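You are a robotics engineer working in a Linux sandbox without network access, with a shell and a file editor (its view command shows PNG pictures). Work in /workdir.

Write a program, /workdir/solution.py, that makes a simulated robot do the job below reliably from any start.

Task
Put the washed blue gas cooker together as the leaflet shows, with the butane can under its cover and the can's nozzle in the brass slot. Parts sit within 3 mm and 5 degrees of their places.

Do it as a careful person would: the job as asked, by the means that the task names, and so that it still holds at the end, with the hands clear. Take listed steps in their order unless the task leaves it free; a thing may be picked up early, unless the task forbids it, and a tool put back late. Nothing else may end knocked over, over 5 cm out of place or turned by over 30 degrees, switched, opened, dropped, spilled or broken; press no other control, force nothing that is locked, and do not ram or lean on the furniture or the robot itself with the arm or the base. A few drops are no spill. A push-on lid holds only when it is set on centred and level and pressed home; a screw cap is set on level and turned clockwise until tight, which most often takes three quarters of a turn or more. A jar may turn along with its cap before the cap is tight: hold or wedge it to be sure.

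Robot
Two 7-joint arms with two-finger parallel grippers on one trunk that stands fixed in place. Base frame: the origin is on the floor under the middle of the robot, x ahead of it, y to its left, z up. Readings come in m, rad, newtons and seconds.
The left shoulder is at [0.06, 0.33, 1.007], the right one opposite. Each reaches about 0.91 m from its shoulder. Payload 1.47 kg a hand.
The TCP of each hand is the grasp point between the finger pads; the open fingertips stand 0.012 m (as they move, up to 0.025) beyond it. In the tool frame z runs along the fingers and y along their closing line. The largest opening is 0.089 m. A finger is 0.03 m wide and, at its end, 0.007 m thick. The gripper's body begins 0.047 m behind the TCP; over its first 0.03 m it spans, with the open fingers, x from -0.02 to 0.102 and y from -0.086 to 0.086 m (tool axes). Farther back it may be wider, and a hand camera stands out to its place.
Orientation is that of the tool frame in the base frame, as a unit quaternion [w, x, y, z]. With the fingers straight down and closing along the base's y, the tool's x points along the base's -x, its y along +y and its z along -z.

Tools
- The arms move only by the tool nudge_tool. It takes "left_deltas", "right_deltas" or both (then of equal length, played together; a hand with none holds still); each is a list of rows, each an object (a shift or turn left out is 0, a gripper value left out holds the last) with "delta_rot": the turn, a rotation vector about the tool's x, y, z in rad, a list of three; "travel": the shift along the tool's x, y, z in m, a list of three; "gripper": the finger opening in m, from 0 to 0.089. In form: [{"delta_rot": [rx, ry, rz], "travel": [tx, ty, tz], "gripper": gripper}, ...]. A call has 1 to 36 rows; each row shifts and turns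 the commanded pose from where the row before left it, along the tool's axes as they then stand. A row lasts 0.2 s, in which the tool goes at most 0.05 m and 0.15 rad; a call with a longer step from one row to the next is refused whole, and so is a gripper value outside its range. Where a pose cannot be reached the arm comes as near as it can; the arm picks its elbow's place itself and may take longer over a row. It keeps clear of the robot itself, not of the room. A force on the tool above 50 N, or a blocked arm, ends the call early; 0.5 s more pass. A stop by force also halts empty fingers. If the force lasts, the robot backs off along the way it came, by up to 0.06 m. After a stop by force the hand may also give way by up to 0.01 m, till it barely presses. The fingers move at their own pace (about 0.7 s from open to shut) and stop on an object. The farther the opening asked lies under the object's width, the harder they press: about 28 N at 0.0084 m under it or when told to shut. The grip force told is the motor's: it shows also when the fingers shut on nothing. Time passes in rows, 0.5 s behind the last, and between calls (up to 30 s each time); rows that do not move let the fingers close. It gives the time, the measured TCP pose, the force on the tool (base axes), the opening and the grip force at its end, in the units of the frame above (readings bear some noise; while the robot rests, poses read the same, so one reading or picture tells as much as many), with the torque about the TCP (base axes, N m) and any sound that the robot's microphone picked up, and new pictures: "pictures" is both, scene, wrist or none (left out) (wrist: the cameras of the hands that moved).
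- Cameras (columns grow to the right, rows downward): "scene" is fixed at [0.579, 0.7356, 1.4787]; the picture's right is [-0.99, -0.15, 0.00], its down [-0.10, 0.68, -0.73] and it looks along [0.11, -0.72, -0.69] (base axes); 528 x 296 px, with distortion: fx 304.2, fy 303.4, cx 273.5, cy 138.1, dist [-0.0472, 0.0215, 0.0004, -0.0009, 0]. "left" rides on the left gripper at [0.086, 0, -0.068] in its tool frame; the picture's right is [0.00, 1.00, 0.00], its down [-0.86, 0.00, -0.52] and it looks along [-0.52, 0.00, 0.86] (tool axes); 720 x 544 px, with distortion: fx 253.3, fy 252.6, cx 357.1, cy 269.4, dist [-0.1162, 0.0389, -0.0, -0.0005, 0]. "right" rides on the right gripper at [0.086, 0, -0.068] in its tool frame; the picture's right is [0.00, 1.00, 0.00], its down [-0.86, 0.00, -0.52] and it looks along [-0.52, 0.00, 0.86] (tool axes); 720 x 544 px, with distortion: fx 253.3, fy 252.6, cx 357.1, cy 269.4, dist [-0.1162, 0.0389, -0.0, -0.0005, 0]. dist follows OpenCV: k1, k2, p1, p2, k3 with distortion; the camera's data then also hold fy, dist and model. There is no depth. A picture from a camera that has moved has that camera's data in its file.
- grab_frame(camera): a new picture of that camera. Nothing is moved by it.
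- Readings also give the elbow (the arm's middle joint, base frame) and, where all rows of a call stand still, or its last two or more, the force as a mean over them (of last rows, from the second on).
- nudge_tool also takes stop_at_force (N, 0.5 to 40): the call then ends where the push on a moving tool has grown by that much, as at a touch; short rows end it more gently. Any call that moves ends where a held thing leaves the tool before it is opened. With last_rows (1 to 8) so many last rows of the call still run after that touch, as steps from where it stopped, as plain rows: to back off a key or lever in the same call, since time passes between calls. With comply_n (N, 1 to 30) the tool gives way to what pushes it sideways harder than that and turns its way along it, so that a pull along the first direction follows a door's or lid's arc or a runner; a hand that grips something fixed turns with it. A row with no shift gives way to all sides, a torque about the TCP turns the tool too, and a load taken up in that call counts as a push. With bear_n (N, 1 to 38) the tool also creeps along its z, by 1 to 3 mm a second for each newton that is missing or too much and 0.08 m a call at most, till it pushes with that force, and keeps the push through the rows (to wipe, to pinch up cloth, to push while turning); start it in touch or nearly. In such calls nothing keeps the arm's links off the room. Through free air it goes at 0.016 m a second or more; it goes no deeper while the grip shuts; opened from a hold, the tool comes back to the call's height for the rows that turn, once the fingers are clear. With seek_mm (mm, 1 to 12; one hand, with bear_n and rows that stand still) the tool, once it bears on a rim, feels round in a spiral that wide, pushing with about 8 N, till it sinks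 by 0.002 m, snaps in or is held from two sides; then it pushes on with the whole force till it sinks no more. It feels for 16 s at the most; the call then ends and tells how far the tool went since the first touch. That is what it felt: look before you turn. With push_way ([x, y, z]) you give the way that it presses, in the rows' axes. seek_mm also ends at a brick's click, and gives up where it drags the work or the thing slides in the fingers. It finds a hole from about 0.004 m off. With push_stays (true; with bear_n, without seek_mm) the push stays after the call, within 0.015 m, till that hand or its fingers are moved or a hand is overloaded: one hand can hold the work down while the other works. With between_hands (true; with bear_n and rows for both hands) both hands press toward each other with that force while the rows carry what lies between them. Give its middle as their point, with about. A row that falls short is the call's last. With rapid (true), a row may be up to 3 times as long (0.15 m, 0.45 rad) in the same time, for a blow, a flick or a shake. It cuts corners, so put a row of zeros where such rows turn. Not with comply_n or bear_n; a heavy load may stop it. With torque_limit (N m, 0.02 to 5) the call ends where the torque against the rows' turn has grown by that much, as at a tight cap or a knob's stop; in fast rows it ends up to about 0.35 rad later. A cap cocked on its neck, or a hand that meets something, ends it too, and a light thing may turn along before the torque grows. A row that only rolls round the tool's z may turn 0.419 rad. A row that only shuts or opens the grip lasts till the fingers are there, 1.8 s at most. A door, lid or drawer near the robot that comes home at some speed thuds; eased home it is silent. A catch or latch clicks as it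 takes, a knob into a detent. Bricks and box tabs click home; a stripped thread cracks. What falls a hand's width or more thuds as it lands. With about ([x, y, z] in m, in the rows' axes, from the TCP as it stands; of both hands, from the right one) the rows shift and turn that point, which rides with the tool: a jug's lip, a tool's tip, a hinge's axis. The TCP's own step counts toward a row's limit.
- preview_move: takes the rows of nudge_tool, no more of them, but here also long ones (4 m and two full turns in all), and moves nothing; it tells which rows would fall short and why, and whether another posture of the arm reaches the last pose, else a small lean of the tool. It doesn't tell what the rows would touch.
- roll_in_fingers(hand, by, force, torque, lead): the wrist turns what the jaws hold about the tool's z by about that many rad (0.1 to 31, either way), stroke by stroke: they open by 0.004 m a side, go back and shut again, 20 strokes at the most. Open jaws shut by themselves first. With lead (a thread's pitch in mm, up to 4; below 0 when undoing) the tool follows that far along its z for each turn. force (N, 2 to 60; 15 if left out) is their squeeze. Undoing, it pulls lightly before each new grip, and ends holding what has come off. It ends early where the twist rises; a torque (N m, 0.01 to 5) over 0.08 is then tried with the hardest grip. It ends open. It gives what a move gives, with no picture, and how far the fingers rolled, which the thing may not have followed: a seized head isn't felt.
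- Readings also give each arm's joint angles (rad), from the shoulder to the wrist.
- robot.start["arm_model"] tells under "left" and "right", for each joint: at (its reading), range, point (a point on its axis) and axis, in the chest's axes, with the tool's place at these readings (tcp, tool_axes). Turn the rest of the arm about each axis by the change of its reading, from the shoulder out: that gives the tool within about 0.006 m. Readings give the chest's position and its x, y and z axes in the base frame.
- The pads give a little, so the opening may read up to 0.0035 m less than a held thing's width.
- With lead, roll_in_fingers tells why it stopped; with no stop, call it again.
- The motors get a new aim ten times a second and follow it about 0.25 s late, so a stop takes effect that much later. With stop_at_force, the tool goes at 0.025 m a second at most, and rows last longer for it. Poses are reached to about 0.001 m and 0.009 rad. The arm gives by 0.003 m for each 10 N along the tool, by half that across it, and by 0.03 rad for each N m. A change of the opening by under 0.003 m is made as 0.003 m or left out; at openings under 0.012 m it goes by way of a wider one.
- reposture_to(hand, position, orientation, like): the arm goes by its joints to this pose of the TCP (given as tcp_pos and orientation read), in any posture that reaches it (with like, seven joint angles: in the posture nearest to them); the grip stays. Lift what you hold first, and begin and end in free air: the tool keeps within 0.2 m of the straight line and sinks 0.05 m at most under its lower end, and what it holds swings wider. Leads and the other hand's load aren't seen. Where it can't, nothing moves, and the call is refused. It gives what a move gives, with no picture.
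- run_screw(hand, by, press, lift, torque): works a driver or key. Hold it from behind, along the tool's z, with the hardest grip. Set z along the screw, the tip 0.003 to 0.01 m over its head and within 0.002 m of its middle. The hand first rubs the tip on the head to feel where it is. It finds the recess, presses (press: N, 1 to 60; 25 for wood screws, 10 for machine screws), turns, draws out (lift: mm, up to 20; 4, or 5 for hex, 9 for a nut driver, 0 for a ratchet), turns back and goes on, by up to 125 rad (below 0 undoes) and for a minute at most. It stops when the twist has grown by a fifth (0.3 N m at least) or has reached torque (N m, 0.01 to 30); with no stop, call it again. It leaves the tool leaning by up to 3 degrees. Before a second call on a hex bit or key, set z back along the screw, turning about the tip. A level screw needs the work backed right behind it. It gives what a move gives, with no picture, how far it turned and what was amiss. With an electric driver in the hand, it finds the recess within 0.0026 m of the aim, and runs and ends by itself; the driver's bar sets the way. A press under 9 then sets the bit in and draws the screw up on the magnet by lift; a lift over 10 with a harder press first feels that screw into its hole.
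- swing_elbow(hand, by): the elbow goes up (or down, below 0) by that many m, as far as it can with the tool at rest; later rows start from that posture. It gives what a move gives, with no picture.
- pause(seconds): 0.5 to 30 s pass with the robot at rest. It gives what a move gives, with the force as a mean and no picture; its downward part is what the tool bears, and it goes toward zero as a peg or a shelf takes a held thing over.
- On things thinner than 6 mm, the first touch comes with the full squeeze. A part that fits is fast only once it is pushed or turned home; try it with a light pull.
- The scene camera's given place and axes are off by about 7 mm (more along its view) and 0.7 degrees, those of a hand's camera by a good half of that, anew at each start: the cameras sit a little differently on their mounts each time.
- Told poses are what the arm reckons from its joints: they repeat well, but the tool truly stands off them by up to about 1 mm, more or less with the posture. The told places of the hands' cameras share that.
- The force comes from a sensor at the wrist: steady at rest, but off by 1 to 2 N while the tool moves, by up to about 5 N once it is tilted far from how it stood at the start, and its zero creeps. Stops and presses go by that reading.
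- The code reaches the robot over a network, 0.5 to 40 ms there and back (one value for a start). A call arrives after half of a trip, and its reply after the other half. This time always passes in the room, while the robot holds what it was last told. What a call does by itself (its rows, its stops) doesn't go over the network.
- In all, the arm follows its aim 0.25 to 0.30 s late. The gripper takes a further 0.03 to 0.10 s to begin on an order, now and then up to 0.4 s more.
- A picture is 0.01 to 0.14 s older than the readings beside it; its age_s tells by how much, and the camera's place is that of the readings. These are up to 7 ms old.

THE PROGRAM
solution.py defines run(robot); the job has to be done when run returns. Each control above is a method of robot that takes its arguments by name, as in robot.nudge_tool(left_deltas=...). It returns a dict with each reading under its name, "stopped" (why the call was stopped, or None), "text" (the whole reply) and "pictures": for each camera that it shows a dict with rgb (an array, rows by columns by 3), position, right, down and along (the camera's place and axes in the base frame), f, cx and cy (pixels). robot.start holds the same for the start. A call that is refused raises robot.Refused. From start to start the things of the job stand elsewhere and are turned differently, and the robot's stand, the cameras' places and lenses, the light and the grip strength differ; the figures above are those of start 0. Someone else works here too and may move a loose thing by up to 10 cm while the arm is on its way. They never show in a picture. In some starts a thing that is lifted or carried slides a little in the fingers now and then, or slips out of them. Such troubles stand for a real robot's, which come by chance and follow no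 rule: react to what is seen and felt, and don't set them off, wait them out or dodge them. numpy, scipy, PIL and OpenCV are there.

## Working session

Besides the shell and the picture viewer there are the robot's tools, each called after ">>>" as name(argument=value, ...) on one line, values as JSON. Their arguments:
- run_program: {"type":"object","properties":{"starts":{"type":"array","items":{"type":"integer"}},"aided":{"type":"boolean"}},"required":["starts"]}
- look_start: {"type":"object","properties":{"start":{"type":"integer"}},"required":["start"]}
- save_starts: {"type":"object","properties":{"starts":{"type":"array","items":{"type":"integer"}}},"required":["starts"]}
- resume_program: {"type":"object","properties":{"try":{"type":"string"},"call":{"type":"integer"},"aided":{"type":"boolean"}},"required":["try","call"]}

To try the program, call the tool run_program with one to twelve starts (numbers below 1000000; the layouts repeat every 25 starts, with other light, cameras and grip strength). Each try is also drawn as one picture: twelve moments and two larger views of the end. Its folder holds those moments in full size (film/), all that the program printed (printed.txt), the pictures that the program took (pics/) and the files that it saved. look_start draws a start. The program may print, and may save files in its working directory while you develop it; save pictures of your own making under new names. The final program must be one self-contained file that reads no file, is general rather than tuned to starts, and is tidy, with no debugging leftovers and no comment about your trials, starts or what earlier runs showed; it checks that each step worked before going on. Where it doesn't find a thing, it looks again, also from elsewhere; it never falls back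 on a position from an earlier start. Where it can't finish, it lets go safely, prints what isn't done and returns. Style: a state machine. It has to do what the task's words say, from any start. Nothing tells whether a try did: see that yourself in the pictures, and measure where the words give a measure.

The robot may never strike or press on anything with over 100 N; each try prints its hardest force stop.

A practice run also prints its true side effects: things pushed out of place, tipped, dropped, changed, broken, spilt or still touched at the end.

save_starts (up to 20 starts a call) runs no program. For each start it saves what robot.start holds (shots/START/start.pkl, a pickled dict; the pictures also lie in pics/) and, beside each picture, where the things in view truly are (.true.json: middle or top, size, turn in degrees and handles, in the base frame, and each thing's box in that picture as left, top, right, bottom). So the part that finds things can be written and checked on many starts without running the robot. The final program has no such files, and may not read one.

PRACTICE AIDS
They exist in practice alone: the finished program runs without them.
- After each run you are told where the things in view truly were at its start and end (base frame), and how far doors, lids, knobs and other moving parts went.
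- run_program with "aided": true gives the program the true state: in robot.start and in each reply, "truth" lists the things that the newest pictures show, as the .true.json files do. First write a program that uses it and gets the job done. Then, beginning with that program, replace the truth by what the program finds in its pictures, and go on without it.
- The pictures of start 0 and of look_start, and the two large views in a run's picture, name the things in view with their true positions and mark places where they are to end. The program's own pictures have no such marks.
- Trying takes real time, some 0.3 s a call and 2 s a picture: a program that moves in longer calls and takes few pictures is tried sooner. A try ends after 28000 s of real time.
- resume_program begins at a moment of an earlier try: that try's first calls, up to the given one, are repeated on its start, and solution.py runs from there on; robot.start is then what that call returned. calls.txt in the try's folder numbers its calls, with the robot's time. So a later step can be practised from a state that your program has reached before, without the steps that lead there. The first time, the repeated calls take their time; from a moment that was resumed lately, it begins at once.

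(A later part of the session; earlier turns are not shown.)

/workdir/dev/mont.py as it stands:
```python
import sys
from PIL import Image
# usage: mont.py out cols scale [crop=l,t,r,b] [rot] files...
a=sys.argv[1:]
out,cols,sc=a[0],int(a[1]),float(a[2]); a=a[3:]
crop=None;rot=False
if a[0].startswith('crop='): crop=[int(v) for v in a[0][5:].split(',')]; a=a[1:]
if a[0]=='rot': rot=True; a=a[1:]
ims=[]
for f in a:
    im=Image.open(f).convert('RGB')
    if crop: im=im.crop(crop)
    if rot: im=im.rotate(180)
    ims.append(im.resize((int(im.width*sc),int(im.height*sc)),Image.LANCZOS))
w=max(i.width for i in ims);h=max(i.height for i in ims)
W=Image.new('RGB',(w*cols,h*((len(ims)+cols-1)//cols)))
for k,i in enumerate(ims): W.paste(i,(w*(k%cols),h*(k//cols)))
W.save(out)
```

>>> run_program(starts=[2048,2049,2050,2051,2052,2053,2054,2055,2056,2057,2058,2059])

```text
start 2048: the program ran to its end; ended at 547 s after 326 calls; force stops 0; side effects: none; picture: runs/038_start2048/film.png
truly, at the start (base frame, m): blue cooker body middle [0.601, -0.11, 0.793], turned -90.0 degrees; round drip pan middle [0.685, 0.125, 0.76], turned -90.0 degrees; black pan support middle [0.68, -0.345, 0.78], turned -90.0 degrees; silver burner cup middle [0.472, 0.068, 0.764], turned 15.0 degrees; brass flame ring middle [0.493, 0.168, 0.76], turned -173.0 degrees; black burner cap middle [0.513, 0.304, 0.759], turned -1.0 degrees; green butane can middle [0.515, -0.355, 0.82], turned 179.0 degrees; blue can cover middle [0.516, -0.501, 0.794], turned 66.0 degrees; yellow prep board middle [0.61, -0.11, 0.746], turned -90.0 degrees
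truly, at the end (base frame, m): blue cooker body middle [0.601, -0.11, 0.793], turned -90.0 degrees; round drip pan middle [0.611, -0.068, 0.826], turned -113.0 degrees; black pan support middle [0.611, -0.068, 0.849], turned 0.0 degrees; silver burner cup middle [0.61, -0.068, 0.833], turned -7.0 degrees; brass flame ring middle [0.611, -0.068, 0.847], turned 135.0 degrees; black burner cap middle [0.611, -0.069, 0.857], turned 82.0 degrees; blue can cover middle [0.609, -0.198, 0.82], turned 90.0 degrees
The drip pan is in place.
The silver cup is in place.
The brass ring is in place.
The black cap is in place.
The pan support is in place.
The butane can is in place.
The can cover is in place.
The cooker is put together.

start 2049: the program ran to its end; ended at 488 s after 275 calls; force stops 0; side effects: none; picture: runs/038_start2049/film.png
truly, at the start (base frame, m): blue cooker body middle [0.651, -0.06, 0.793], turned -90.0 degrees; round drip pan middle [0.735, 0.175, 0.76], turned -90.0 degrees; black pan support middle [0.73, -0.295, 0.78], turned -90.0 degrees; silver burner cup middle [0.501, 0.193, 0.764], turned 140.0 degrees; brass flame ring middle [0.532, 0.356, 0.76], turned 82.0 degrees; black burner cap middle [0.637, 0.34, 0.759], turned 23.0 degrees; green butane can middle [0.562, -0.279, 0.82], turned -49.0 degrees; blue can cover middle [0.531, -0.437, 0.794], turned 8.0 degrees
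truly, at the end (base frame, m): blue cooker body middle [0.651, -0.06, 0.793], turned -90.0 degrees; round drip pan middle [0.66, -0.018, 0.826], turned -99.0 degrees; black pan support middle [0.66, -0.019, 0.849], turned -90.0 degrees; silver burner cup middle [0.66, -0.018, 0.833], turned 120.0 degrees; brass flame ring middle [0.661, -0.018, 0.847], turned -68.0 degrees; black burner cap middle [0.661, -0.018, 0.857], turned -140.0 degrees; green butane can middle [0.656, -0.149, 0.81], turned 90.0 degrees; blue can cover middle [0.659, -0.148, 0.82], turned -90.0 degrees
The drip pan is in place.
The silver cup is in place.
The brass ring is in place.
The black cap is in place.
The pan support is in place.
The butane can is in place.
The can cover is in place.
The cooker is put together.

start 2050: the program ran to its end; ended at 437 s after 239 calls; force stops 0; side effects: none; picture: runs/038_start2050/film.png
truly, at the start (base frame, m): blue cooker body middle [0.69, -0.009, 0.793], turned -91.0 degrees; round drip pan middle [0.779, 0.223, 0.76], turned -91.0 degrees; black pan support middle [0.763, -0.246, 0.78], turned -91.0 degrees; silver burner cup middle [0.53, 0.054, 0.76], turned 78.0 degrees; brass flame ring middle [0.729, 0.388, 0.76], turned 160.0 degrees; black burner cap middle [0.644, 0.36, 0.759], turned 81.0 degrees; green butane can middle [0.631, -0.209, 0.82], turned 39.0 degrees; blue can cover middle [0.633, -0.368, 0.794], turned 84.0 degrees
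truly, at the end (base frame, m): blue cooker body middle [0.69, -0.009, 0.793], turned -91.0 degrees; round drip pan middle [0.7, 0.032, 0.826], turned -105.0 degrees; black pan support middle [0.7, 0.033, 0.849], turned -91.0 degrees; silver burner cup middle [0.7, 0.032, 0.833], turned 48.0 degrees; brass flame ring middle [0.7, 0.032, 0.847], turned 117.0 degrees; black burner cap middle [0.699, 0.032, 0.857], turned -178.0 degrees; green butane can middle [0.691, -0.097, 0.81], turned -91.0 degrees; blue can cover middle [0.696, -0.097, 0.82], turned 89.0 degrees
The drip pan is in place.
The silver cup is in place.
The brass ring is in place.
The black cap is in place.
The pan support is in place.
The butane can is in place.
The can cover is in place.
The cooker is put together.

start 2051: the program ran to its end; ended at 598 s after 337 calls; force stops 0; side effects: none; picture: runs/038_start2051/film.png
truly, at the start (base frame, m): blue cooker body middle [0.739, 0.117, 0.793], turned 2.0 degrees; round drip pan middle [0.785, 0.325, 0.76], turned -90.0 degrees; black pan support middle [0.754, -0.119, 0.78], turned -81.0 degrees; silver burner cup middle [0.53, 0.398, 0.761], turned -80.0 degrees; brass flame ring middle [0.71, 0.511, 0.76], turned 140.0 degrees; black burner cap middle [0.594, 0.546, 0.75], turned 154.0 degrees; green butane can middle [0.584, -0.117, 0.82], turned 101.0 degrees; blue can cover middle [0.721, -0.316, 0.794], turned 162.0 degrees; yellow prep board middle [0.71, 0.09, 0.746], turned -90.0 degrees
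truly, at the end (base frame, m): blue cooker body middle [0.673, 0.12, 0.793], turned 2.0 degrees; round drip pan middle [0.631, 0.129, 0.826], turned -110.0 degrees; black pan support middle [0.63, 0.128, 0.849], turned 2.0 degrees; silver burner cup middle [0.63, 0.129, 0.833], turned 132.0 degrees; brass flame ring middle [0.63, 0.129, 0.847], turned 101.0 degrees; black burner cap middle [0.63, 0.129, 0.857], turned 107.0 degrees; blue can cover middle [0.759, 0.132, 0.82], turned -178.0 degrees
The drip pan is in place.
The silver cup is in place.
The brass ring is in place.
Setback in LIFT: the part has left the hand.
The black cap is in place.
The pan support is in place.
The butane can is in place.
The can cover is in place.
The cooker is put together.

start 2052: the program ran to its end; ended at 467 s after 267 calls; force stops 0; side effects: none; picture: runs/038_start2052/film.png
truly, at the start (base frame, m): blue cooker body middle [0.552, -0.058, 0.793], turned -6.0 degrees; round drip pan middle [0.662, 0.179, 0.76], turned -77.0 degrees; black pan support middle [0.68, -0.295, 0.78], turned -90.0 degrees; silver burner cup middle [0.451, 0.155, 0.764], turned -57.0 degrees; brass flame ring middle [0.603, 0.335, 0.76], turned -176.0 degrees; black burner cap middle [0.513, 0.245, 0.759], turned -57.0 degrees; green butane can middle [0.507, -0.305, 0.82], turned 13.0 degrees; blue can cover middle [0.603, -0.465, 0.794], turned 3.0 degrees; yellow prep board middle [0.61, -0.06, 0.746], turned -90.0 degrees
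truly, at the end (base frame, m): blue cooker body middle [0.553, -0.057, 0.793], turned -6.0 degrees; round drip pan middle [0.513, -0.044, 0.826], turned -108.0 degrees; black pan support middle [0.513, -0.043, 0.849], turned -96.0 degrees; silver burner cup middle [0.513, -0.044, 0.833], turned -78.0 degrees; brass flame ring middle [0.513, -0.044, 0.847], turned 137.0 degrees; black burner cap middle [0.513, -0.044, 0.857], turned -90.0 degrees; blue can cover middle [0.641, -0.056, 0.82], turned -6.0 degrees
The drip pan is in place.
The silver cup is in place.
The brass ring is in place.
The black cap is in place.
The pan support is in place.
Setback in CARRY: the arm fell short.
The butane can is in place.
The can cover is in place.
The cooker is put together.

start 2053: the program ran to its end; ended at 672 s after 405 calls; force stops 0; side effects: none; picture: runs/038_start2053/film.png
truly, at the start (base frame, m): blue cooker body middle [0.593, -0.021, 0.793], turned -91.0 degrees; round drip pan middle [0.68, 0.213, 0.76], turned -91.0 degrees; black pan support middle [0.67, -0.257, 0.78], turned -91.0 degrees; silver burner cup middle [0.449, 0.167, 0.764], turned 79.0 degrees; brass flame ring middle [0.533, 0.317, 0.76], turned 89.0 degrees; black burner cap middle [0.524, 0.431, 0.754], turned -127.0 degrees; green butane can middle [0.452, -0.246, 0.82], turned 77.0 degrees; blue can cover middle [0.578, -0.391, 0.794], turned -91.0 degrees; yellow prep board middle [0.602, -0.021, 0.746], turned -91.0 degrees
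truly, at the end (base frame, m): blue cooker body middle [0.593, -0.021, 0.793], turned -91.0 degrees; round drip pan middle [0.603, 0.021, 0.826], turned -110.0 degrees; black pan support middle [0.603, 0.02, 0.849], turned -1.0 degrees; silver burner cup middle [0.603, 0.021, 0.833], turned 64.0 degrees; brass flame ring middle [0.602, 0.021, 0.847], turned 68.0 degrees; black burner cap middle [0.602, 0.021, 0.857], turned 176.0 degrees; blue can cover middle [0.602, -0.11, 0.82], turned -91.0 degrees
The drip pan is in place.
The silver cup is in place.
The brass ring is in place.
The black cap is in place.
The pan support is in place.
The butane can is in place.
The can cover is in place.
The cooker is put together.

start 2054: the program ran to its end; ended at 584 s after 325 calls; force stops 0; side effects: none; picture: runs/038_start2054/film.png
truly, at the start (base frame, m): blue cooker body middle [0.679, 0.008, 0.793], turned 88.0 degrees; round drip pan middle [0.785, 0.225, 0.76], turned -90.0 degrees; black pan support middle [0.78, -0.245, 0.78], turned -90.0 degrees; silver burner cup middle [0.553, 0.358, 0.764], turned -176.0 degrees; brass flame ring middle [0.661, 0.264, 0.76], turned -87.0 degrees; black burner cap middle [0.653, 0.383, 0.759], turned 30.0 degrees; green butane can middle [0.665, -0.187, 0.82], turned 12.0 degrees; blue can cover middle [0.69, -0.42, 0.794], turned 150.0 degrees
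truly, at the end (base frame, m): blue cooker body middle [0.679, 0.008, 0.793], turned 88.0 degrees; round drip pan middle [0.669, -0.035, 0.826], turned -110.0 degrees; black pan support middle [0.669, -0.035, 0.849], turned -92.0 degrees; silver burner cup middle [0.668, -0.034, 0.833], turned -97.0 degrees; brass flame ring middle [0.668, -0.034, 0.847], turned -113.0 degrees; black burner cap middle [0.668, -0.035, 0.857], turned 113.0 degrees; blue can cover middle [0.674, 0.096, 0.82], turned -92.0 degrees
The drip pan is in place.
Setback in LIFT: the part has left the hand.
The silver cup is in place.
The brass ring is in place.
The black cap is in place.
The pan support is in place.
The butane can is in place.
Setback in CARRY: the part has left the hand.
The can cover is in place.
The cooker is put together.

start 2055: the program ran to its end; ended at 593 s after 344 calls; force stops 0; side effects: none; picture: runs/038_start2055/film.png
truly, at the start (base frame, m): blue cooker body middle [0.651, -0.11, 0.793], turned -90.0 degrees; round drip pan middle [0.735, 0.125, 0.76], turned -90.0 degrees; black pan support middle [0.742, -0.343, 0.78], turned 81.0 degrees; silver burner cup middle [0.503, -0.081, 0.764], turned 83.0 degrees; brass flame ring middle [0.538, 0.154, 0.76], turned -102.0 degrees; black burner cap middle [0.719, 0.27, 0.759], turned -65.0 degrees; green butane can middle [0.503, -0.165, 0.82], turned -9.0 degrees; blue can cover middle [0.567, -0.46, 0.794], turned -142.0 degrees
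truly, at the end (base frame, m): blue cooker body middle [0.651, -0.11, 0.793], turned -90.0 degrees; round drip pan middle [0.659, -0.068, 0.826], turned -94.0 degrees; black pan support middle [0.66, -0.067, 0.849], turned 91.0 degrees; silver burner cup middle [0.66, -0.068, 0.833], turned 82.0 degrees; brass flame ring middle [0.659, -0.068, 0.847], turned -119.0 degrees; black burner cap middle [0.659, -0.069, 0.857], turned -91.0 degrees; green butane can middle [0.655, -0.199, 0.81], turned 91.0 degrees; blue can cover middle [0.66, -0.199, 0.82], turned -90.0 degrees
The drip pan is in place.
The silver cup is in place.
The brass ring is in place.
The black cap is in place.
The pan support is in place.
The butane can is in place.
Setback in CARRY: the part has left the hand.
The can cover is in place.
The cooker is put together.

start 2056: the program ran to its end; ended at 560 s after 304 calls; force stops 0; side effects: none; picture: runs/038_start2056/film.png
truly, at the start (base frame, m): blue cooker body middle [0.675, 0.03, 0.793], turned 1.0 degrees; round drip pan middle [0.768, 0.287, 0.76], turned -91.0 degrees; black pan support middle [0.754, -0.183, 0.78], turned -91.0 degrees; silver burner cup middle [0.555, 0.247, 0.764], turned 84.0 degrees; brass flame ring middle [0.653, 0.348, 0.76], turned 75.0 degrees; black burner cap middle [0.607, 0.44, 0.759], turned -16.0 degrees; green butane can middle [0.579, -0.175, 0.82], turned 146.0 degrees; blue can cover middle [0.758, -0.352, 0.794], turned -109.0 degrees; yellow prep board middle [0.688, 0.053, 0.746], turned -91.0 degrees
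truly, at the end (base frame, m): blue cooker body middle [0.655, 0.032, 0.793], turned 2.0 degrees; round drip pan middle [0.614, 0.039, 0.826], turned -137.0 degrees; black pan support middle [0.613, 0.039, 0.849], turned -88.0 degrees; silver burner cup middle [0.613, 0.04, 0.833], turned 59.0 degrees; brass flame ring middle [0.614, 0.04, 0.847], turned 41.0 degrees; black burner cap middle [0.614, 0.039, 0.857], turned -68.0 degrees; blue can cover middle [0.744, 0.043, 0.82], turned -178.0 degrees
The drip pan is in place.
The silver cup is in place.
The brass ring is in place.
The black cap is in place.
The pan support is in place.
The butane can is in place.
Setback in CARRY: the part has left the hand.
The can cover is in place.
The cooker is put together.

start 2057: the program ran to its end; ended at 467 s after 273 calls; force stops 0; side effects: none; picture: runs/038_start2057/film.png
truly, at the start (base frame, m): blue cooker body middle [0.601, -0.01, 0.793], turned -90.0 degrees; round drip pan middle [0.652, 0.22, 0.76], turned 104.0 degrees; black pan support middle [0.68, -0.245, 0.78], turned -90.0 degrees; silver burner cup middle [0.429, 0.157, 0.761], turned -102.0 degrees; brass flame ring middle [0.623, 0.392, 0.76], turned 106.0 degrees; black burner cap middle [0.537, 0.421, 0.759], turned 117.0 degrees; green butane can middle [0.531, -0.227, 0.82], turned -41.0 degrees; blue can cover middle [0.501, -0.394, 0.794], turned 92.0 degrees; yellow prep board middle [0.61, -0.01, 0.746], turned -90.0 degrees
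truly, at the end (base frame, m): blue cooker body middle [0.601, -0.01, 0.793], turned -90.0 degrees; round drip pan middle [0.611, 0.032, 0.826], turned 33.0 degrees; black pan support middle [0.61, 0.033, 0.849], turned -90.0 degrees; silver burner cup middle [0.61, 0.032, 0.833], turned 154.0 degrees; brass flame ring middle [0.61, 0.032, 0.847], turned 81.0 degrees; black burner cap middle [0.61, 0.032, 0.857], turned 71.0 degrees; green butane can middle [0.605, -0.099, 0.81], turned 90.0 degrees; blue can cover middle [0.609, -0.098, 0.82], turned 90.0 degrees
The drip pan is in place.
The silver cup is in place.
The brass ring is in place.
The black cap is in place.
The pan support is in place.
The butane can is in place.
The can cover is in place.
The cooker is put together.

start 2058: the program ran to its end; ended at 600 s after 338 calls; force stops 0; side effects: none; picture: runs/038_start2058/film.png
truly, at the start (base frame, m): blue cooker body middle [0.651, -0.06, 0.793], turned -90.0 degrees; round drip pan middle [0.735, 0.175, 0.76], turned -90.0 degrees; black pan support middle [0.73, -0.295, 0.78], turned -90.0 degrees; silver burner cup middle [0.575, 0.12, 0.764], turned -90.0 degrees; brass flame ring middle [0.55, 0.218, 0.76], turned 143.0 degrees; black burner cap middle [0.548, 0.333, 0.759], turned -62.0 degrees; green butane can middle [0.566, -0.24, 0.82], turned -172.0 degrees; blue can cover middle [0.716, -0.463, 0.794], turned -113.0 degrees
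truly, at the end (base frame, m): blue cooker body middle [0.651, -0.06, 0.793], turned -90.0 degrees; round drip pan middle [0.661, -0.018, 0.826], turned -126.0 degrees; black pan support middle [0.661, -0.018, 0.849], turned -90.0 degrees; silver burner cup middle [0.66, -0.018, 0.833], turned -76.0 degrees; brass flame ring middle [0.661, -0.018, 0.847], turned 115.0 degrees; black burner cap middle [0.661, -0.019, 0.857], turned -14.0 degrees; blue can cover middle [0.661, -0.148, 0.82], turned -90.0 degrees
The drip pan is in place.
The silver cup is in place.
The brass ring is in place.
The black cap is in place.
Setback in CARRY: the part has left the hand.
The pan support is in place.
The butane can is in place.
Setback in CARRY: the part has left the hand.
The can cover is in place.
The cooker is put together.

start 2059: the program ran to its end; ended at 664 s after 371 calls; force stops 0; side effects: none; picture: runs/038_start2059/film.png
truly, at the start (base frame, m): blue cooker body middle [0.629, -0.068, 0.793], turned 22.0 degrees; round drip pan middle [0.735, 0.175, 0.76], turned -90.0 degrees; black pan support middle [0.73, -0.295, 0.78], turned -90.0 degrees; silver burner cup middle [0.53, 0.206, 0.764], turned -166.0 degrees; brass flame ring middle [0.53, 0.395, 0.755], turned 150.0 degrees; black burner cap middle [0.643, 0.313, 0.759], turned -4.0 degrees; green butane can middle [0.522, -0.268, 0.82], turned -78.0 degrees; blue can cover middle [0.686, -0.468, 0.794], turned 75.0 degrees; yellow prep board middle [0.66, -0.06, 0.746], turned -90.0 degrees
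truly, at the end (base frame, m): blue cooker body middle [0.629, -0.068, 0.793], turned 22.0 degrees; round drip pan middle [0.587, -0.076, 0.826], turned -109.0 degrees; black pan support middle [0.586, -0.075, 0.849], turned -68.0 degrees; silver burner cup middle [0.586, -0.076, 0.833], turned 172.0 degrees; brass flame ring middle [0.586, -0.076, 0.847], turned 65.0 degrees; black burner cap middle [0.586, -0.076, 0.857], turned -36.0 degrees; green butane can middle [0.71, -0.032, 0.81], turned -158.0 degrees; blue can cover middle [0.706, -0.027, 0.82], turned -158.0 degrees
The drip pan is in place.
Setback in CARRY: the part has left the hand.
The silver cup is in place.
The brass ring is in place.
Setback in LIFT: the part has left the hand.
The black cap is in place.
The pan support is in place.
The butane can is in place.
The can cover is in place.
The cooker is put together.
```

```bash
cd /workdir && for s in 2053 2052 2048; do ls runs/038_start$s/pics/*.png | wc -l; done; python dev/mont.py v/a.png 9 0.25 $(ls runs/038_start2053/pics/*.png | tail -n +10); python dev/mont.py v/b.png 6 0.33 $(ls runs/038_start2052/pics/*.png | tail -n 18)
```

```text
68
54
68
```

View /workdir/v/a.png

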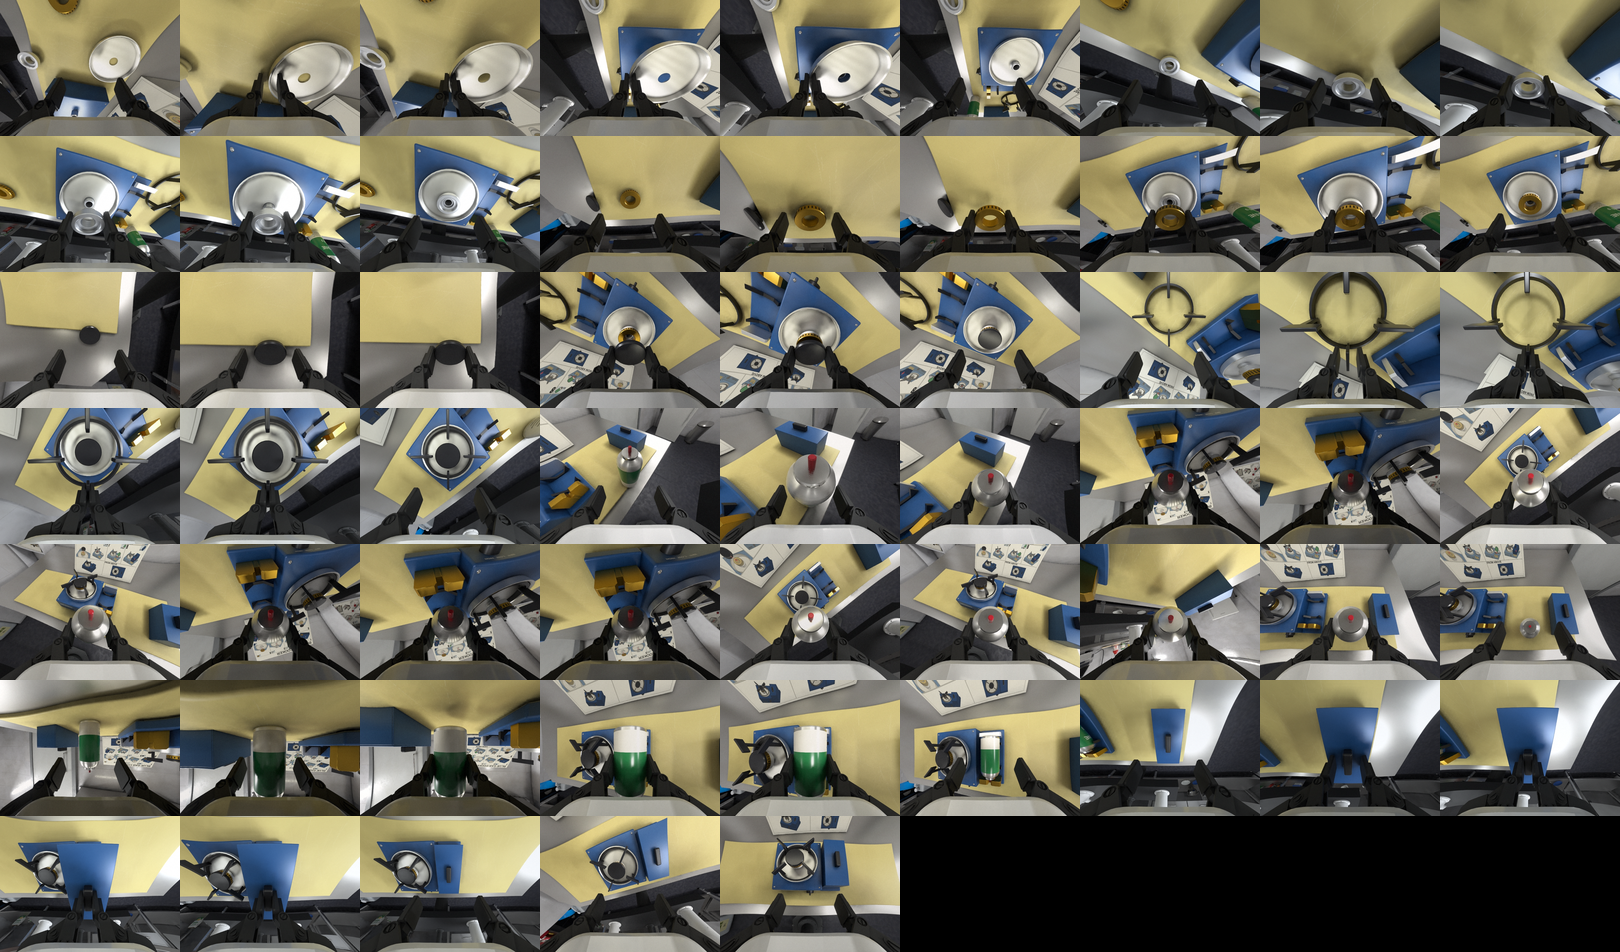

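View /workdir/v/b.png

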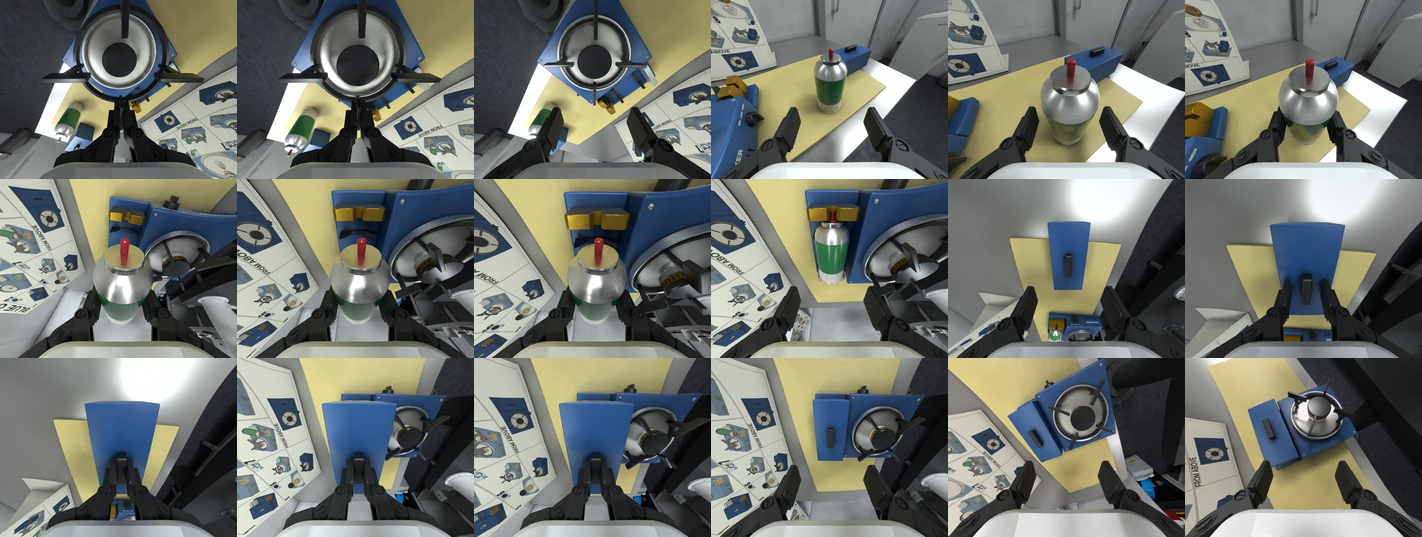

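>>> run_program(starts=[2060,2061,2062,2063,2064,2065,2066,2067,2068,2069,2070,2071])

```text
start 2060: the program ran to its end; ended at 445 s after 256 calls; force stops 0; side effects: none; picture: runs/039_start2060/film.png
truly, at the start (base frame, m): blue cooker body middle [0.647, 0.004, 0.793], turned -91.0 degrees; round drip pan middle [0.734, 0.238, 0.76], turned -91.0 degrees; black pan support middle [0.722, -0.232, 0.78], turned -91.0 degrees; silver burner cup middle [0.491, 0.378, 0.76], turned 169.0 degrees; brass flame ring middle [0.541, 0.286, 0.76], turned 37.0 degrees; black burner cap middle [0.607, 0.431, 0.759], turned 34.0 degrees; green butane can middle [0.527, -0.201, 0.82], turned -55.0 degrees; blue can cover middle [0.673, -0.404, 0.794], turned 147.0 degrees; yellow prep board middle [0.656, 0.004, 0.746], turned -91.0 degrees
truly, at the end (base frame, m): blue cooker body middle [0.647, 0.004, 0.793], turned -91.0 degrees; round drip pan middle [0.657, 0.045, 0.826], turned -107.0 degrees; black pan support middle [0.656, 0.046, 0.849], turned -1.0 degrees; silver burner cup middle [0.656, 0.045, 0.833], turned 22.0 degrees; brass flame ring middle [0.656, 0.045, 0.847], turned 8.0 degrees; black burner cap middle [0.656, 0.044, 0.857], turned -10.0 degrees; blue can cover middle [0.654, -0.085, 0.82], turned 89.0 degrees
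The drip pan is in place.
The silver cup is in place.
The brass ring is in place.
The black cap is in place.
The pan support is in place.
The butane can is in place.
The can cover is in place.
The cooker is put together.

start 2061: the program ran to its end; ended at 517 s after 310 calls; force stops 0; side effects: none; picture: runs/039_start2061/film.png
truly, at the start (base frame, m): blue cooker body middle [0.645, -0.056, 0.793], turned -91.0 degrees; round drip pan middle [0.733, 0.178, 0.76], turned -91.0 degrees; black pan support middle [0.721, -0.292, 0.78], turned -91.0 degrees; silver burner cup middle [0.506, 0.207, 0.764], turned 138.0 degrees; brass flame ring middle [0.566, 0.362, 0.76], turned -14.0 degrees; black burner cap middle [0.672, 0.312, 0.759], turned -7.0 degrees; green butane can middle [0.496, -0.268, 0.82], turned 92.0 degrees; blue can cover middle [0.535, -0.403, 0.794], turned 128.0 degrees; yellow prep board middle [0.654, -0.056, 0.746], turned -91.0 degrees
truly, at the end (base frame, m): blue cooker body middle [0.646, -0.056, 0.793], turned -91.0 degrees; round drip pan middle [0.656, -0.014, 0.826], turned -105.0 degrees; black pan support middle [0.655, -0.014, 0.849], turned -91.0 degrees; silver burner cup middle [0.656, -0.014, 0.833], turned -163.0 degrees; brass flame ring middle [0.656, -0.014, 0.847], turned 116.0 degrees; black burner cap middle [0.656, -0.014, 0.857], turned -46.0 degrees; green butane can middle [0.651, -0.144, 0.81], turned -91.0 degrees; blue can cover middle [0.652, -0.143, 0.82], turned 89.0 degrees
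The drip pan is in place.
The silver cup is in place.
The brass ring is in place.
The black cap is in place.
The pan support is in place.
The butane can is in place.
The can cover is in place.
The cooker is put together.

start 2062: the program ran to its end; ended at 439 s after 250 calls; force stops 0; side effects: none; picture: runs/039_start2062/film.png
truly, at the start (base frame, m): blue cooker body middle [0.614, -0.092, 0.793], turned 176.0 degrees; round drip pan middle [0.715, 0.191, 0.76], turned -3.0 degrees; black pan support middle [0.73, -0.295, 0.78], turned -90.0 degrees; silver burner cup middle [0.487, 0.105, 0.759], turned -63.0 degrees; brass flame ring middle [0.539, 0.227, 0.76], turned 87.0 degrees; black burner cap middle [0.562, 0.33, 0.759], turned -145.0 degrees; green butane can middle [0.507, -0.309, 0.82], turned 85.0 degrees; blue can cover middle [0.573, -0.417, 0.794], turned 86.0 degrees; yellow prep board middle [0.66, -0.06, 0.746], turned -90.0 degrees
truly, at the end (base frame, m): blue cooker body middle [0.614, -0.092, 0.793], turned 176.0 degrees; round drip pan middle [0.655, -0.103, 0.826], turned -31.0 degrees; black pan support middle [0.656, -0.104, 0.849], turned -94.0 degrees; silver burner cup middle [0.655, -0.104, 0.833], turned -125.0 degrees; brass flame ring middle [0.654, -0.104, 0.847], turned 54.0 degrees; black burner cap middle [0.653, -0.104, 0.857], turned -74.0 degrees; green butane can middle [0.525, -0.089, 0.81], turned 176.0 degrees; blue can cover middle [0.526, -0.095, 0.82], turned 176.0 degrees
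The drip pan is in place.
The silver cup is in place.
The brass ring is in place.
The black cap is in place.
The pan support is in place.
The butane can is in place.
The can cover is in place.
The cooker is put together.

start 2063: the program ran to its end; ended at 424 s after 240 calls; force stops 0; side effects: none; picture: runs/039_start2063/film.png
truly, at the start (base frame, m): blue cooker body middle [0.552, 0.092, 0.793], turned -90.0 degrees; round drip pan middle [0.636, 0.327, 0.76], turned -90.0 degrees; black pan support middle [0.631, -0.143, 0.78], turned -90.0 degrees; silver burner cup middle [0.407, 0.321, 0.764], turned -100.0 degrees; brass flame ring middle [0.462, 0.447, 0.76], turned 19.0 degrees; black burner cap middle [0.564, 0.461, 0.759], turned 91.0 degrees; green butane can middle [0.438, -0.147, 0.82], turned 166.0 degrees; blue can cover middle [0.459, -0.286, 0.794], turned 3.0 degrees; yellow prep board middle [0.561, 0.092, 0.746], turned -90.0 degrees
truly, at the end (base frame, m): blue cooker body middle [0.552, 0.092, 0.793], turned -90.0 degrees; round drip pan middle [0.561, 0.134, 0.826], turned -106.0 degrees; black pan support middle [0.562, 0.133, 0.849], turned 0.0 degrees; silver burner cup middle [0.561, 0.134, 0.833], turned -124.0 degrees; brass flame ring middle [0.562, 0.134, 0.847], turned -25.0 degrees; black burner cap middle [0.561, 0.133, 0.857], turned 61.0 degrees; blue can cover middle [0.562, 0.004, 0.82], turned 90.0 degrees
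The drip pan is in place.
The silver cup is in place.
The brass ring is in place.
The black cap is in place.
The pan support is in place.
The butane can is in place.
The can cover is in place.
The cooker is put together.

start 2064: the program ran to its end; ended at 468 s after 257 calls; force stops 0; side effects: none; picture: runs/039_start2064/film.png
truly, at the start (base frame, m): blue cooker body middle [0.651, -0.01, 0.793], turned -90.0 degrees; round drip pan middle [0.735, 0.225, 0.76], turned -90.0 degrees; black pan support middle [0.705, -0.228, 0.78], turned 0.0 degrees; silver burner cup middle [0.479, 0.25, 0.761], turned 158.0 degrees; brass flame ring middle [0.576, 0.321, 0.76], turned -165.0 degrees; black burner cap middle [0.612, 0.439, 0.755], turned -122.0 degrees; green butane can middle [0.539, -0.243, 0.82], turned -140.0 degrees; blue can cover middle [0.569, -0.418, 0.794], turned 157.0 degrees
truly, at the end (base frame, m): blue cooker body middle [0.651, -0.01, 0.793], turned -90.0 degrees; round drip pan middle [0.659, 0.032, 0.826], turned -101.0 degrees; black pan support middle [0.66, 0.033, 0.849], turned 90.0 degrees; silver burner cup middle [0.66, 0.032, 0.833], turned 79.0 degrees; brass flame ring middle [0.66, 0.033, 0.847], turned 170.0 degrees; black burner cap middle [0.66, 0.033, 0.857], turned -178.0 degrees; blue can cover middle [0.66, -0.098, 0.82], turned -90.0 degrees
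The drip pan is in place.
The silver cup is in place.
The brass ring is in place.
The black cap is in place.
The pan support is in place.
The butane can is in place.
The can cover is in place.
The cooker is put together.

start 2065: the program ran to its end; ended at 436 s after 241 calls; force stops 0; side effects: none; picture: runs/039_start2065/film.png
truly, at the start (base frame, m): blue cooker body middle [0.554, 0.043, 0.794], turned -14.0 degrees; round drip pan middle [0.675, 0.282, 0.76], turned -89.0 degrees; black pan support middle [0.679, -0.188, 0.78], turned -89.0 degrees; silver burner cup middle [0.452, 0.291, 0.764], turned 159.0 degrees; brass flame ring middle [0.49, 0.467, 0.76], turned -30.0 degrees; black burner cap middle [0.617, 0.408, 0.759], turned 65.0 degrees; green butane can middle [0.462, -0.163, 0.82], turned -105.0 degrees; blue can cover middle [0.619, -0.345, 0.794], turned -67.0 degrees; yellow prep board middle [0.605, 0.045, 0.746], turned -89.0 degrees
truly, at the end (base frame, m): blue cooker body middle [0.555, 0.044, 0.793], turned -14.0 degrees; round drip pan middle [0.517, 0.063, 0.826], turned -123.0 degrees; black pan support middle [0.517, 0.064, 0.849], turned -104.0 degrees; silver burner cup middle [0.517, 0.063, 0.833], turned 139.0 degrees; brass flame ring middle [0.518, 0.063, 0.847], turned -87.0 degrees; black burner cap middle [0.517, 0.063, 0.857], turned 7.0 degrees; green butane can middle [0.643, 0.028, 0.81], turned 166.0 degrees; blue can cover middle [0.643, 0.03, 0.82], turned 166.0 degrees
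The drip pan is in place.
The silver cup is in place.
The brass ring is in place.
The black cap is in place.
The pan support is in place.
The butane can is in place.
The can cover is in place.
The cooker is put together.

start 2066: the program ran to its end; ended at 609 s after 346 calls; force stops 0; side effects: none; picture: runs/039_start2066/film.png
truly, at the start (base frame, m): blue cooker body middle [0.642, -0.026, 0.793], turned 87.0 degrees; round drip pan middle [0.785, 0.225, 0.76], turned -90.0 degrees; black pan support middle [0.78, -0.245, 0.78], turned -90.0 degrees; silver burner cup middle [0.578, 0.427, 0.764], turned -174.0 degrees; brass flame ring middle [0.597, 0.26, 0.76], turned -21.0 degrees; black burner cap middle [0.705, 0.392, 0.759], turned 102.0 degrees; green butane can middle [0.584, -0.219, 0.82], turned -176.0 degrees; blue can cover middle [0.683, -0.404, 0.794], turned -92.0 degrees; yellow prep board middle [0.71, -0.01, 0.746], turned -90.0 degrees
truly, at the end (base frame, m): blue cooker body middle [0.642, -0.026, 0.793], turned 88.0 degrees; round drip pan middle [0.632, -0.068, 0.826], turned -120.0 degrees; black pan support middle [0.631, -0.07, 0.849], turned -93.0 degrees; silver burner cup middle [0.631, -0.068, 0.833], turned 56.0 degrees; brass flame ring middle [0.631, -0.068, 0.847], turned 67.0 degrees; black burner cap middle [0.631, -0.068, 0.857], turned 133.0 degrees; green butane can middle [0.643, 0.062, 0.81], turned 87.0 degrees; blue can cover middle [0.636, 0.062, 0.82], turned -93.0 degrees
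The drip pan is in place.
The silver cup is in place.
The brass ring is in place.
Setback in LIFT: the part has left the hand.
Setback in CARRY: the part has left the hand.
Setback in CARRY: the part has left the hand.
The black cap is in place.
The pan support is in place.
The butane can is in place.
The can cover is in place.
The cooker is put together.

start 2067: the program ran to its end; ended at 504 s after 282 calls; force stops 0; side effects: none; picture: runs/039_start2067/film.png
truly, at the start (base frame, m): blue cooker body middle [0.686, -0.038, 0.793], turned -180.0 degrees; round drip pan middle [0.793, 0.189, 0.76], turned -93.0 degrees; black pan support middle [0.776, -0.251, 0.78], turned -91.0 degrees; silver burner cup middle [0.552, 0.178, 0.764], turned 80.0 degrees; brass flame ring middle [0.626, 0.256, 0.76], turned -91.0 degrees; black burner cap middle [0.676, 0.382, 0.759], turned 69.0 degrees; green butane can middle [0.656, -0.257, 0.82], turned -67.0 degrees; blue can cover middle [0.731, -0.416, 0.794], turned -66.0 degrees
truly, at the end (base frame, m): blue cooker body middle [0.686, -0.038, 0.793], turned -180.0 degrees; round drip pan middle [0.728, -0.047, 0.826], turned -140.0 degrees; black pan support middle [0.729, -0.047, 0.849], turned 1.0 degrees; silver burner cup middle [0.728, -0.047, 0.833], turned 49.0 degrees; black burner cap middle [0.729, -0.048, 0.857], turned -17.0 degrees; green butane can middle [0.597, -0.042, 0.81], turned 0.0 degrees; blue can cover middle [0.598, -0.048, 0.82], turned 1.0 degrees
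The drip pan is in place.
The silver cup is in place.
The brass ring is in place.
The black cap is in place.
The pan support is in place.
The butane can is in place.
The can cover is in place.
The cooker is put together.

start 2068: the program ran to its end; ended at 723 s after 417 calls; force stops 0; side effects: none; picture: runs/039_start2068/film.png
truly, at the start (base frame, m): blue cooker body middle [0.643, -0.062, 0.793], turned -90.0 degrees; round drip pan middle [0.728, 0.173, 0.76], turned -90.0 degrees; black pan support middle [0.721, -0.297, 0.78], turned -90.0 degrees; silver burner cup middle [0.497, 0.158, 0.764], turned 167.0 degrees; brass flame ring middle [0.568, 0.208, 0.76], turned -90.0 degrees; black burner cap middle [0.609, 0.288, 0.759], turned 75.0 degrees; green butane can middle [0.558, -0.293, 0.82], turned -4.0 degrees; blue can cover middle [0.578, -0.453, 0.794], turned -75.0 degrees; yellow prep board middle [0.652, -0.062, 0.746], turned -90.0 degrees
truly, at the end (base frame, m): blue cooker body middle [0.643, -0.062, 0.793], turned -90.0 degrees; round drip pan middle [0.652, -0.021, 0.826], turned -109.0 degrees; black pan support middle [0.653, -0.019, 0.849], turned -90.0 degrees; silver burner cup middle [0.652, -0.02, 0.833], turned 148.0 degrees; brass flame ring middle [0.652, -0.02, 0.847], turned -114.0 degrees; black burner cap middle [0.652, -0.02, 0.857], turned -180.0 degrees; blue can cover middle [0.651, -0.149, 0.82], turned 90.0 degrees
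The drip pan is in place.
The silver cup is in place.
The brass ring is in place.
The black cap is in place.
The pan support is in place.
Setback in CARRY: the part has left the hand.
Setback in LIFT: the part has left the hand.
Setback in CARRY: the part has left the hand.
The butane can is in place.
Setback in LIFT: the part has left the hand.
The can cover is in place.
The cooker is put together.

start 2069: the program ran to its end; ended at 425 s after 244 calls; force stops 0; side effects: none; picture: runs/039_start2069/film.png
truly, at the start (base frame, m): blue cooker body middle [0.684, 0.098, 0.793], turned -92.0 degrees; round drip pan middle [0.777, 0.329, 0.76], turned -92.0 degrees; black pan support middle [0.753, -0.14, 0.78], turned -92.0 degrees; silver burner cup middle [0.587, 0.29, 0.764], turned 51.0 degrees; brass flame ring middle [0.618, 0.37, 0.76], turned -92.0 degrees; black burner cap middle [0.634, 0.476, 0.759], turned 52.0 degrees; green butane can middle [0.625, -0.098, 0.82], turned -150.0 degrees; blue can cover middle [0.732, -0.303, 0.794], turned -71.0 degrees
truly, at the end (base frame, m): blue cooker body middle [0.684, 0.098, 0.793], turned -92.0 degrees; round drip pan middle [0.694, 0.138, 0.826], turned -108.0 degrees; black pan support middle [0.695, 0.139, 0.849], turned -92.0 degrees; silver burner cup middle [0.694, 0.139, 0.833], turned 27.0 degrees; brass flame ring middle [0.693, 0.139, 0.847], turned -122.0 degrees; black burner cap middle [0.693, 0.139, 0.857], turned 25.0 degrees; blue can cover middle [0.69, 0.009, 0.82], turned -92.0 degrees
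The drip pan is in place.
The silver cup is in place.
The brass ring is in place.
The black cap is in place.
The pan support is in place.
The butane can is in place.
The can cover is in place.
The cooker is put together.

start 2070: the program ran to its end; ended at 549 s after 309 calls; force stops 0; side effects: none; picture: runs/039_start2070/film.png
truly, at the start (base frame, m): blue cooker body middle [0.602, -0.011, 0.793], turned -90.0 degrees; round drip pan middle [0.672, 0.233, 0.76], turned 120.0 degrees; black pan support middle [0.681, -0.246, 0.78], turned -90.0 degrees; silver burner cup middle [0.511, 0.177, 0.764], turned 1.0 degrees; brass flame ring middle [0.511, 0.269, 0.76], turned 16.0 degrees; black burner cap middle [0.543, 0.445, 0.75], turned -12.0 degrees; green butane can middle [0.497, -0.248, 0.82], turned -26.0 degrees; blue can cover middle [0.634, -0.371, 0.794], turned 92.0 degrees; yellow prep board middle [0.611, -0.011, 0.746], turned -90.0 degrees
truly, at the end (base frame, m): blue cooker body middle [0.602, -0.011, 0.793], turned -90.0 degrees; round drip pan middle [0.612, 0.031, 0.826], turned 90.0 degrees; black pan support middle [0.612, 0.032, 0.849], turned -90.0 degrees; silver burner cup middle [0.612, 0.031, 0.833], turned -19.0 degrees; brass flame ring middle [0.612, 0.031, 0.847], turned -8.0 degrees; black burner cap middle [0.612, 0.032, 0.857], turned -73.0 degrees; green butane can middle [0.606, -0.1, 0.81], turned -90.0 degrees; blue can cover middle [0.611, -0.099, 0.82], turned 90.0 degrees
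The drip pan is in place.
The silver cup is in place.
The brass ring is in place.
The black cap is in place.
The pan support is in place.
The butane can is in place.
The can cover is in place.
The cooker is put together.

start 2071: the program ran to its end; ended at 949 s after 449 calls; force stops 0; side effects: none; picture: runs/039_start2071/film.png
truly, at the start (base frame, m): blue cooker body middle [0.55, -0.059, 0.793], turned -90.0 degrees; round drip pan middle [0.636, 0.176, 0.76], turned -90.0 degrees; black pan support middle [0.627, -0.294, 0.78], turned -90.0 degrees; silver burner cup middle [0.38, 0.052, 0.761], turned -115.0 degrees; brass flame ring middle [0.493, 0.393, 0.756], turned -87.0 degrees; black burner cap middle [0.507, 0.262, 0.759], turned -33.0 degrees; green butane can middle [0.413, -0.26, 0.82], turned -10.0 degrees; blue can cover middle [0.482, -0.422, 0.794], turned -7.0 degrees; gas cooker leaflet middle [0.851, -0.152, 0.873], turned -86.0 degrees; yellow prep board middle [0.559, -0.059, 0.746], turned -90.0 degrees
truly, at the end (base frame, m): blue cooker body middle [0.55, -0.059, 0.793], turned -90.0 degrees; round drip pan middle [0.56, -0.016, 0.826], turned -117.0 degrees; black pan support middle [0.56, -0.015, 0.849], turned -90.0 degrees; silver burner cup middle [0.56, -0.017, 0.833], turned 116.0 degrees; brass flame ring middle [0.56, -0.016, 0.847], turned -163.0 degrees; black burner cap middle [0.561, -0.016, 0.857], turned -64.0 degrees; green butane can middle [0.554, -0.147, 0.81], turned -90.0 degrees; blue can cover middle [0.558, -0.146, 0.82], turned 89.0 degrees
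The drip pan is in place.
Setback in APPROACH: there is no clear way.
The silver cup is in place.
The brass ring is in place.
The black cap is in place.
The pan support is in place.
The butane can is in place.
The can cover is in place.
The cooker is put together.
```

```bash
cd /workdir && python dev/mont.py v/a.png 10 0.22 $(ls runs/039_start2071/pics/*.png | tail -n +4 | head -70); ls runs/039_start2071/pics/*.png | wc -l; sed -n 1,110p src/d_models.py
```

```text
85

# ---------------------------------------------------------------------------------------------- the hand

WIDE_OPEN = 0.0889
FINGER_TIP, PAD_HALF = 11.3 * MM, 15 * MM
NOMINAL_MOUNT = pose([0.0866, 0, -0.068], np.array([[0, 1, 0], [-0.8557, 0, -0.5175], [-0.5175, 0, 0.8557]]).T)


def finger_reach(opening):
    """How much farther the fingers stand out than when wide open: they swing on links."""
    return math.sqrt(0.055 ** 2 - (0.035465 - (WIDE_OPEN - opening) / 2) ** 2) - 0.042039


@functools.lru_cache(maxsize=64)
def hand_shape(opening):
    """The hand as its own camera sees it."""
    w, out = opening / 2 / MM, finger_reach(opening) / MM
    solids = [Box((-27, 27), (-54, 54), (-150, -46), radius=6)]
    for s in (-1, 1):
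        solids += [Box((-15.1, 15.1), (s * (w + 0.1), s * (w + 7.8)), (out - 27, out + 11.1), BLACK, 1.2, 1.5),
                   Box((-9.7, 9.7), (s * (w + 3), s * (w + 12.9)), (out - 36, out - 1.1), BLACK, 0.8, 3),
                   Box((-17, 17), (s * (w + 1), s * (w + 20)), (out - 50, out - 26)),
                   Box((-10, 10), (s * (w + 10), s * (w + 42)), (out - 70, out - 33)),
                   Box((-17, 17), (s * min(12, w + 2), s * (w + 20)), (-70, out - 40))]
    return Shape(solids)


def whole_hand(opening):
    """The hand with its camera and wrist, for the other hand to keep off."""
    camera, wrist = Box((-65, 105), (-25, 25), (-125, -60)), Box((-48, 48), (-48, 48), (-290, -120))
    return Shape(hand_shape(opening).solids + [camera, wrist])


def balls(xs, ys, zs, radius):
    return np.array([(*p, radius) for p in itertools.product(xs, ys, zs)], float) * MM


@functools.lru_cache(maxsize=64)
def hand_balls(opening):
    """Balls (x, y, z, radius) that fill the hand with its camera and wrist."""
    w, out = opening / 2 / MM, finger_reach(opening) / MM
    knuckle_y, knuckle_z = np.interp(w, (0, 28, 44.5), (46, 69, 78)), np.interp(w, (0, 28, 44.5), (-48, -55, -69))
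    rows = [balls((-13, 13), np.linspace(-40, 40, 7), (-59,), 12),
            balls((-14, 14), (-34, 0, 34), (-80, -105, -130), 21), balls((0,), (0,), (-160, -200, -240), 48),
            balls((-50,), (-12, 12), (-92, -110), 13), balls((55, 72), (0,), (-100,), 12),
            balls((78,), (-9, 9), (-78,), 8), balls((90,), (-9, 9), (-68, -88), 8), balls((98,), (-9, 9), (-77,), 8)]
    for s in (-1, 1):
        pad = out + np.array([10.5, 6, 0, -8, -17, -25])
        rows += [balls(np.linspace(-14, 14, 8), (s * (w + 1), s * (w + 6.5)), pad, 1),
                 balls((-6.5, 0, 6.5), (s * (w + 10),), out + np.array([-2, -8, -15, -22]), 2.8),
                 balls((-9, 0, 9), (s * (w + 11),), (out - 33,), 7.5), balls((0,), (s * (w + 25),), (out - 47,), 9),
                 balls((0,), (s * knuckle_y,), (knuckle_z,), 9)]
    return np.vstack(rows)


class Grip:
    """A way to hold a part: the tool's pose in the part's frame, and the finger openings that go with it.

    The pads close along the y axis of base, on a band that stands along its z axis.  The tool leans about the
    closing line, camera up for a positive lean, and the pads' lowest corner is at the height low."""

    def __init__(self, base, width, low, lean, wide, loose, cost=0.0):
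        self.width, self.wide, self.loose = width * MM, wide * MM, loose * MM
        self.cost = cost + (lean / 50) ** 2
        R = rot(Y * lean * DEG) @ FINGERS_DOWN
        side = 1 if lean >= 0 else -1
        corner = np.array([side * PAD_HALF * (1 - abs(lean) / 45), 0, low * MM])
        tip = corner + side * PAD_HALF * R[:, 0]
        self.tool = base @ pose(tip - (FINGER_TIP + finger_reach(self.width)) * R[:, 2], R)


# ------------------------------------------------------------------------------- the cooker and its parts
# The body's frame lies under the middle of its box: x points to the can's bay, -y to the front with the knob.
# A part's frame lies under its middle as it stands upright.

POST_X, DECK, BAY_X, BAY_FLOOR = -42.3, 66.2, 87.8, 26.7


def at(x=0.0, y=0.0, z=0.0, turn=0.0):
    return pose(np.array([x, y, z]) * MM, rot(Z * turn * DEG))


class Thing:
    """Something to find in pictures.  Its colour shows in a blob of some radius round a point of it."""

    def __init__(self, name, shape, colour, blob_at, blob_radius, symmetry):
        self.name, self.shape, self.colour = name, shape, colour
        self.blob_at, self.blob_radius = np.array(blob_at) * MM, blob_radius * MM
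        self.round = symmetry is None
        self.period = 2 * math.pi / (symmetry or 24)
        self.turns = np.array([turn_z(k * self.period) for k in range(symmetry or 24)])


class Part(Thing):
    """A loose part.  It first meets the cooker at entry over its seat, stands a push of that many newtons on the
    way in, and may be let go from caught downward.  Its back grips take it when it lies on its back."""

    def __init__(self, *look, seat, entry, caught, push, grips, back_grips=()):
        super().__init__(*look)
        self.seat, self.entry, self.caught, self.push = seat, entry * MM, caught * MM, push
        self.grips, self.back_grips = ([grip for grip in some if self.fits(grip)] for some in (grips, back_grips))

    def fits(self, grip):
        spheres = hand_balls(grip.wide)
        return (self.shape.distance(apply(grip.tool, spheres[:, :3])) - spheres[:, 3]).min() > MM


def body_shape():
    solids = [Box((-129.7, 45.8), (-94.6, 94.6), (5.6, DECK), BLUE, 3.7, 6),
              Box((-125, 129.7), (-94.6, 94.6), (5.6, BAY_FLOOR), BLUE, 3.7, 6),
```

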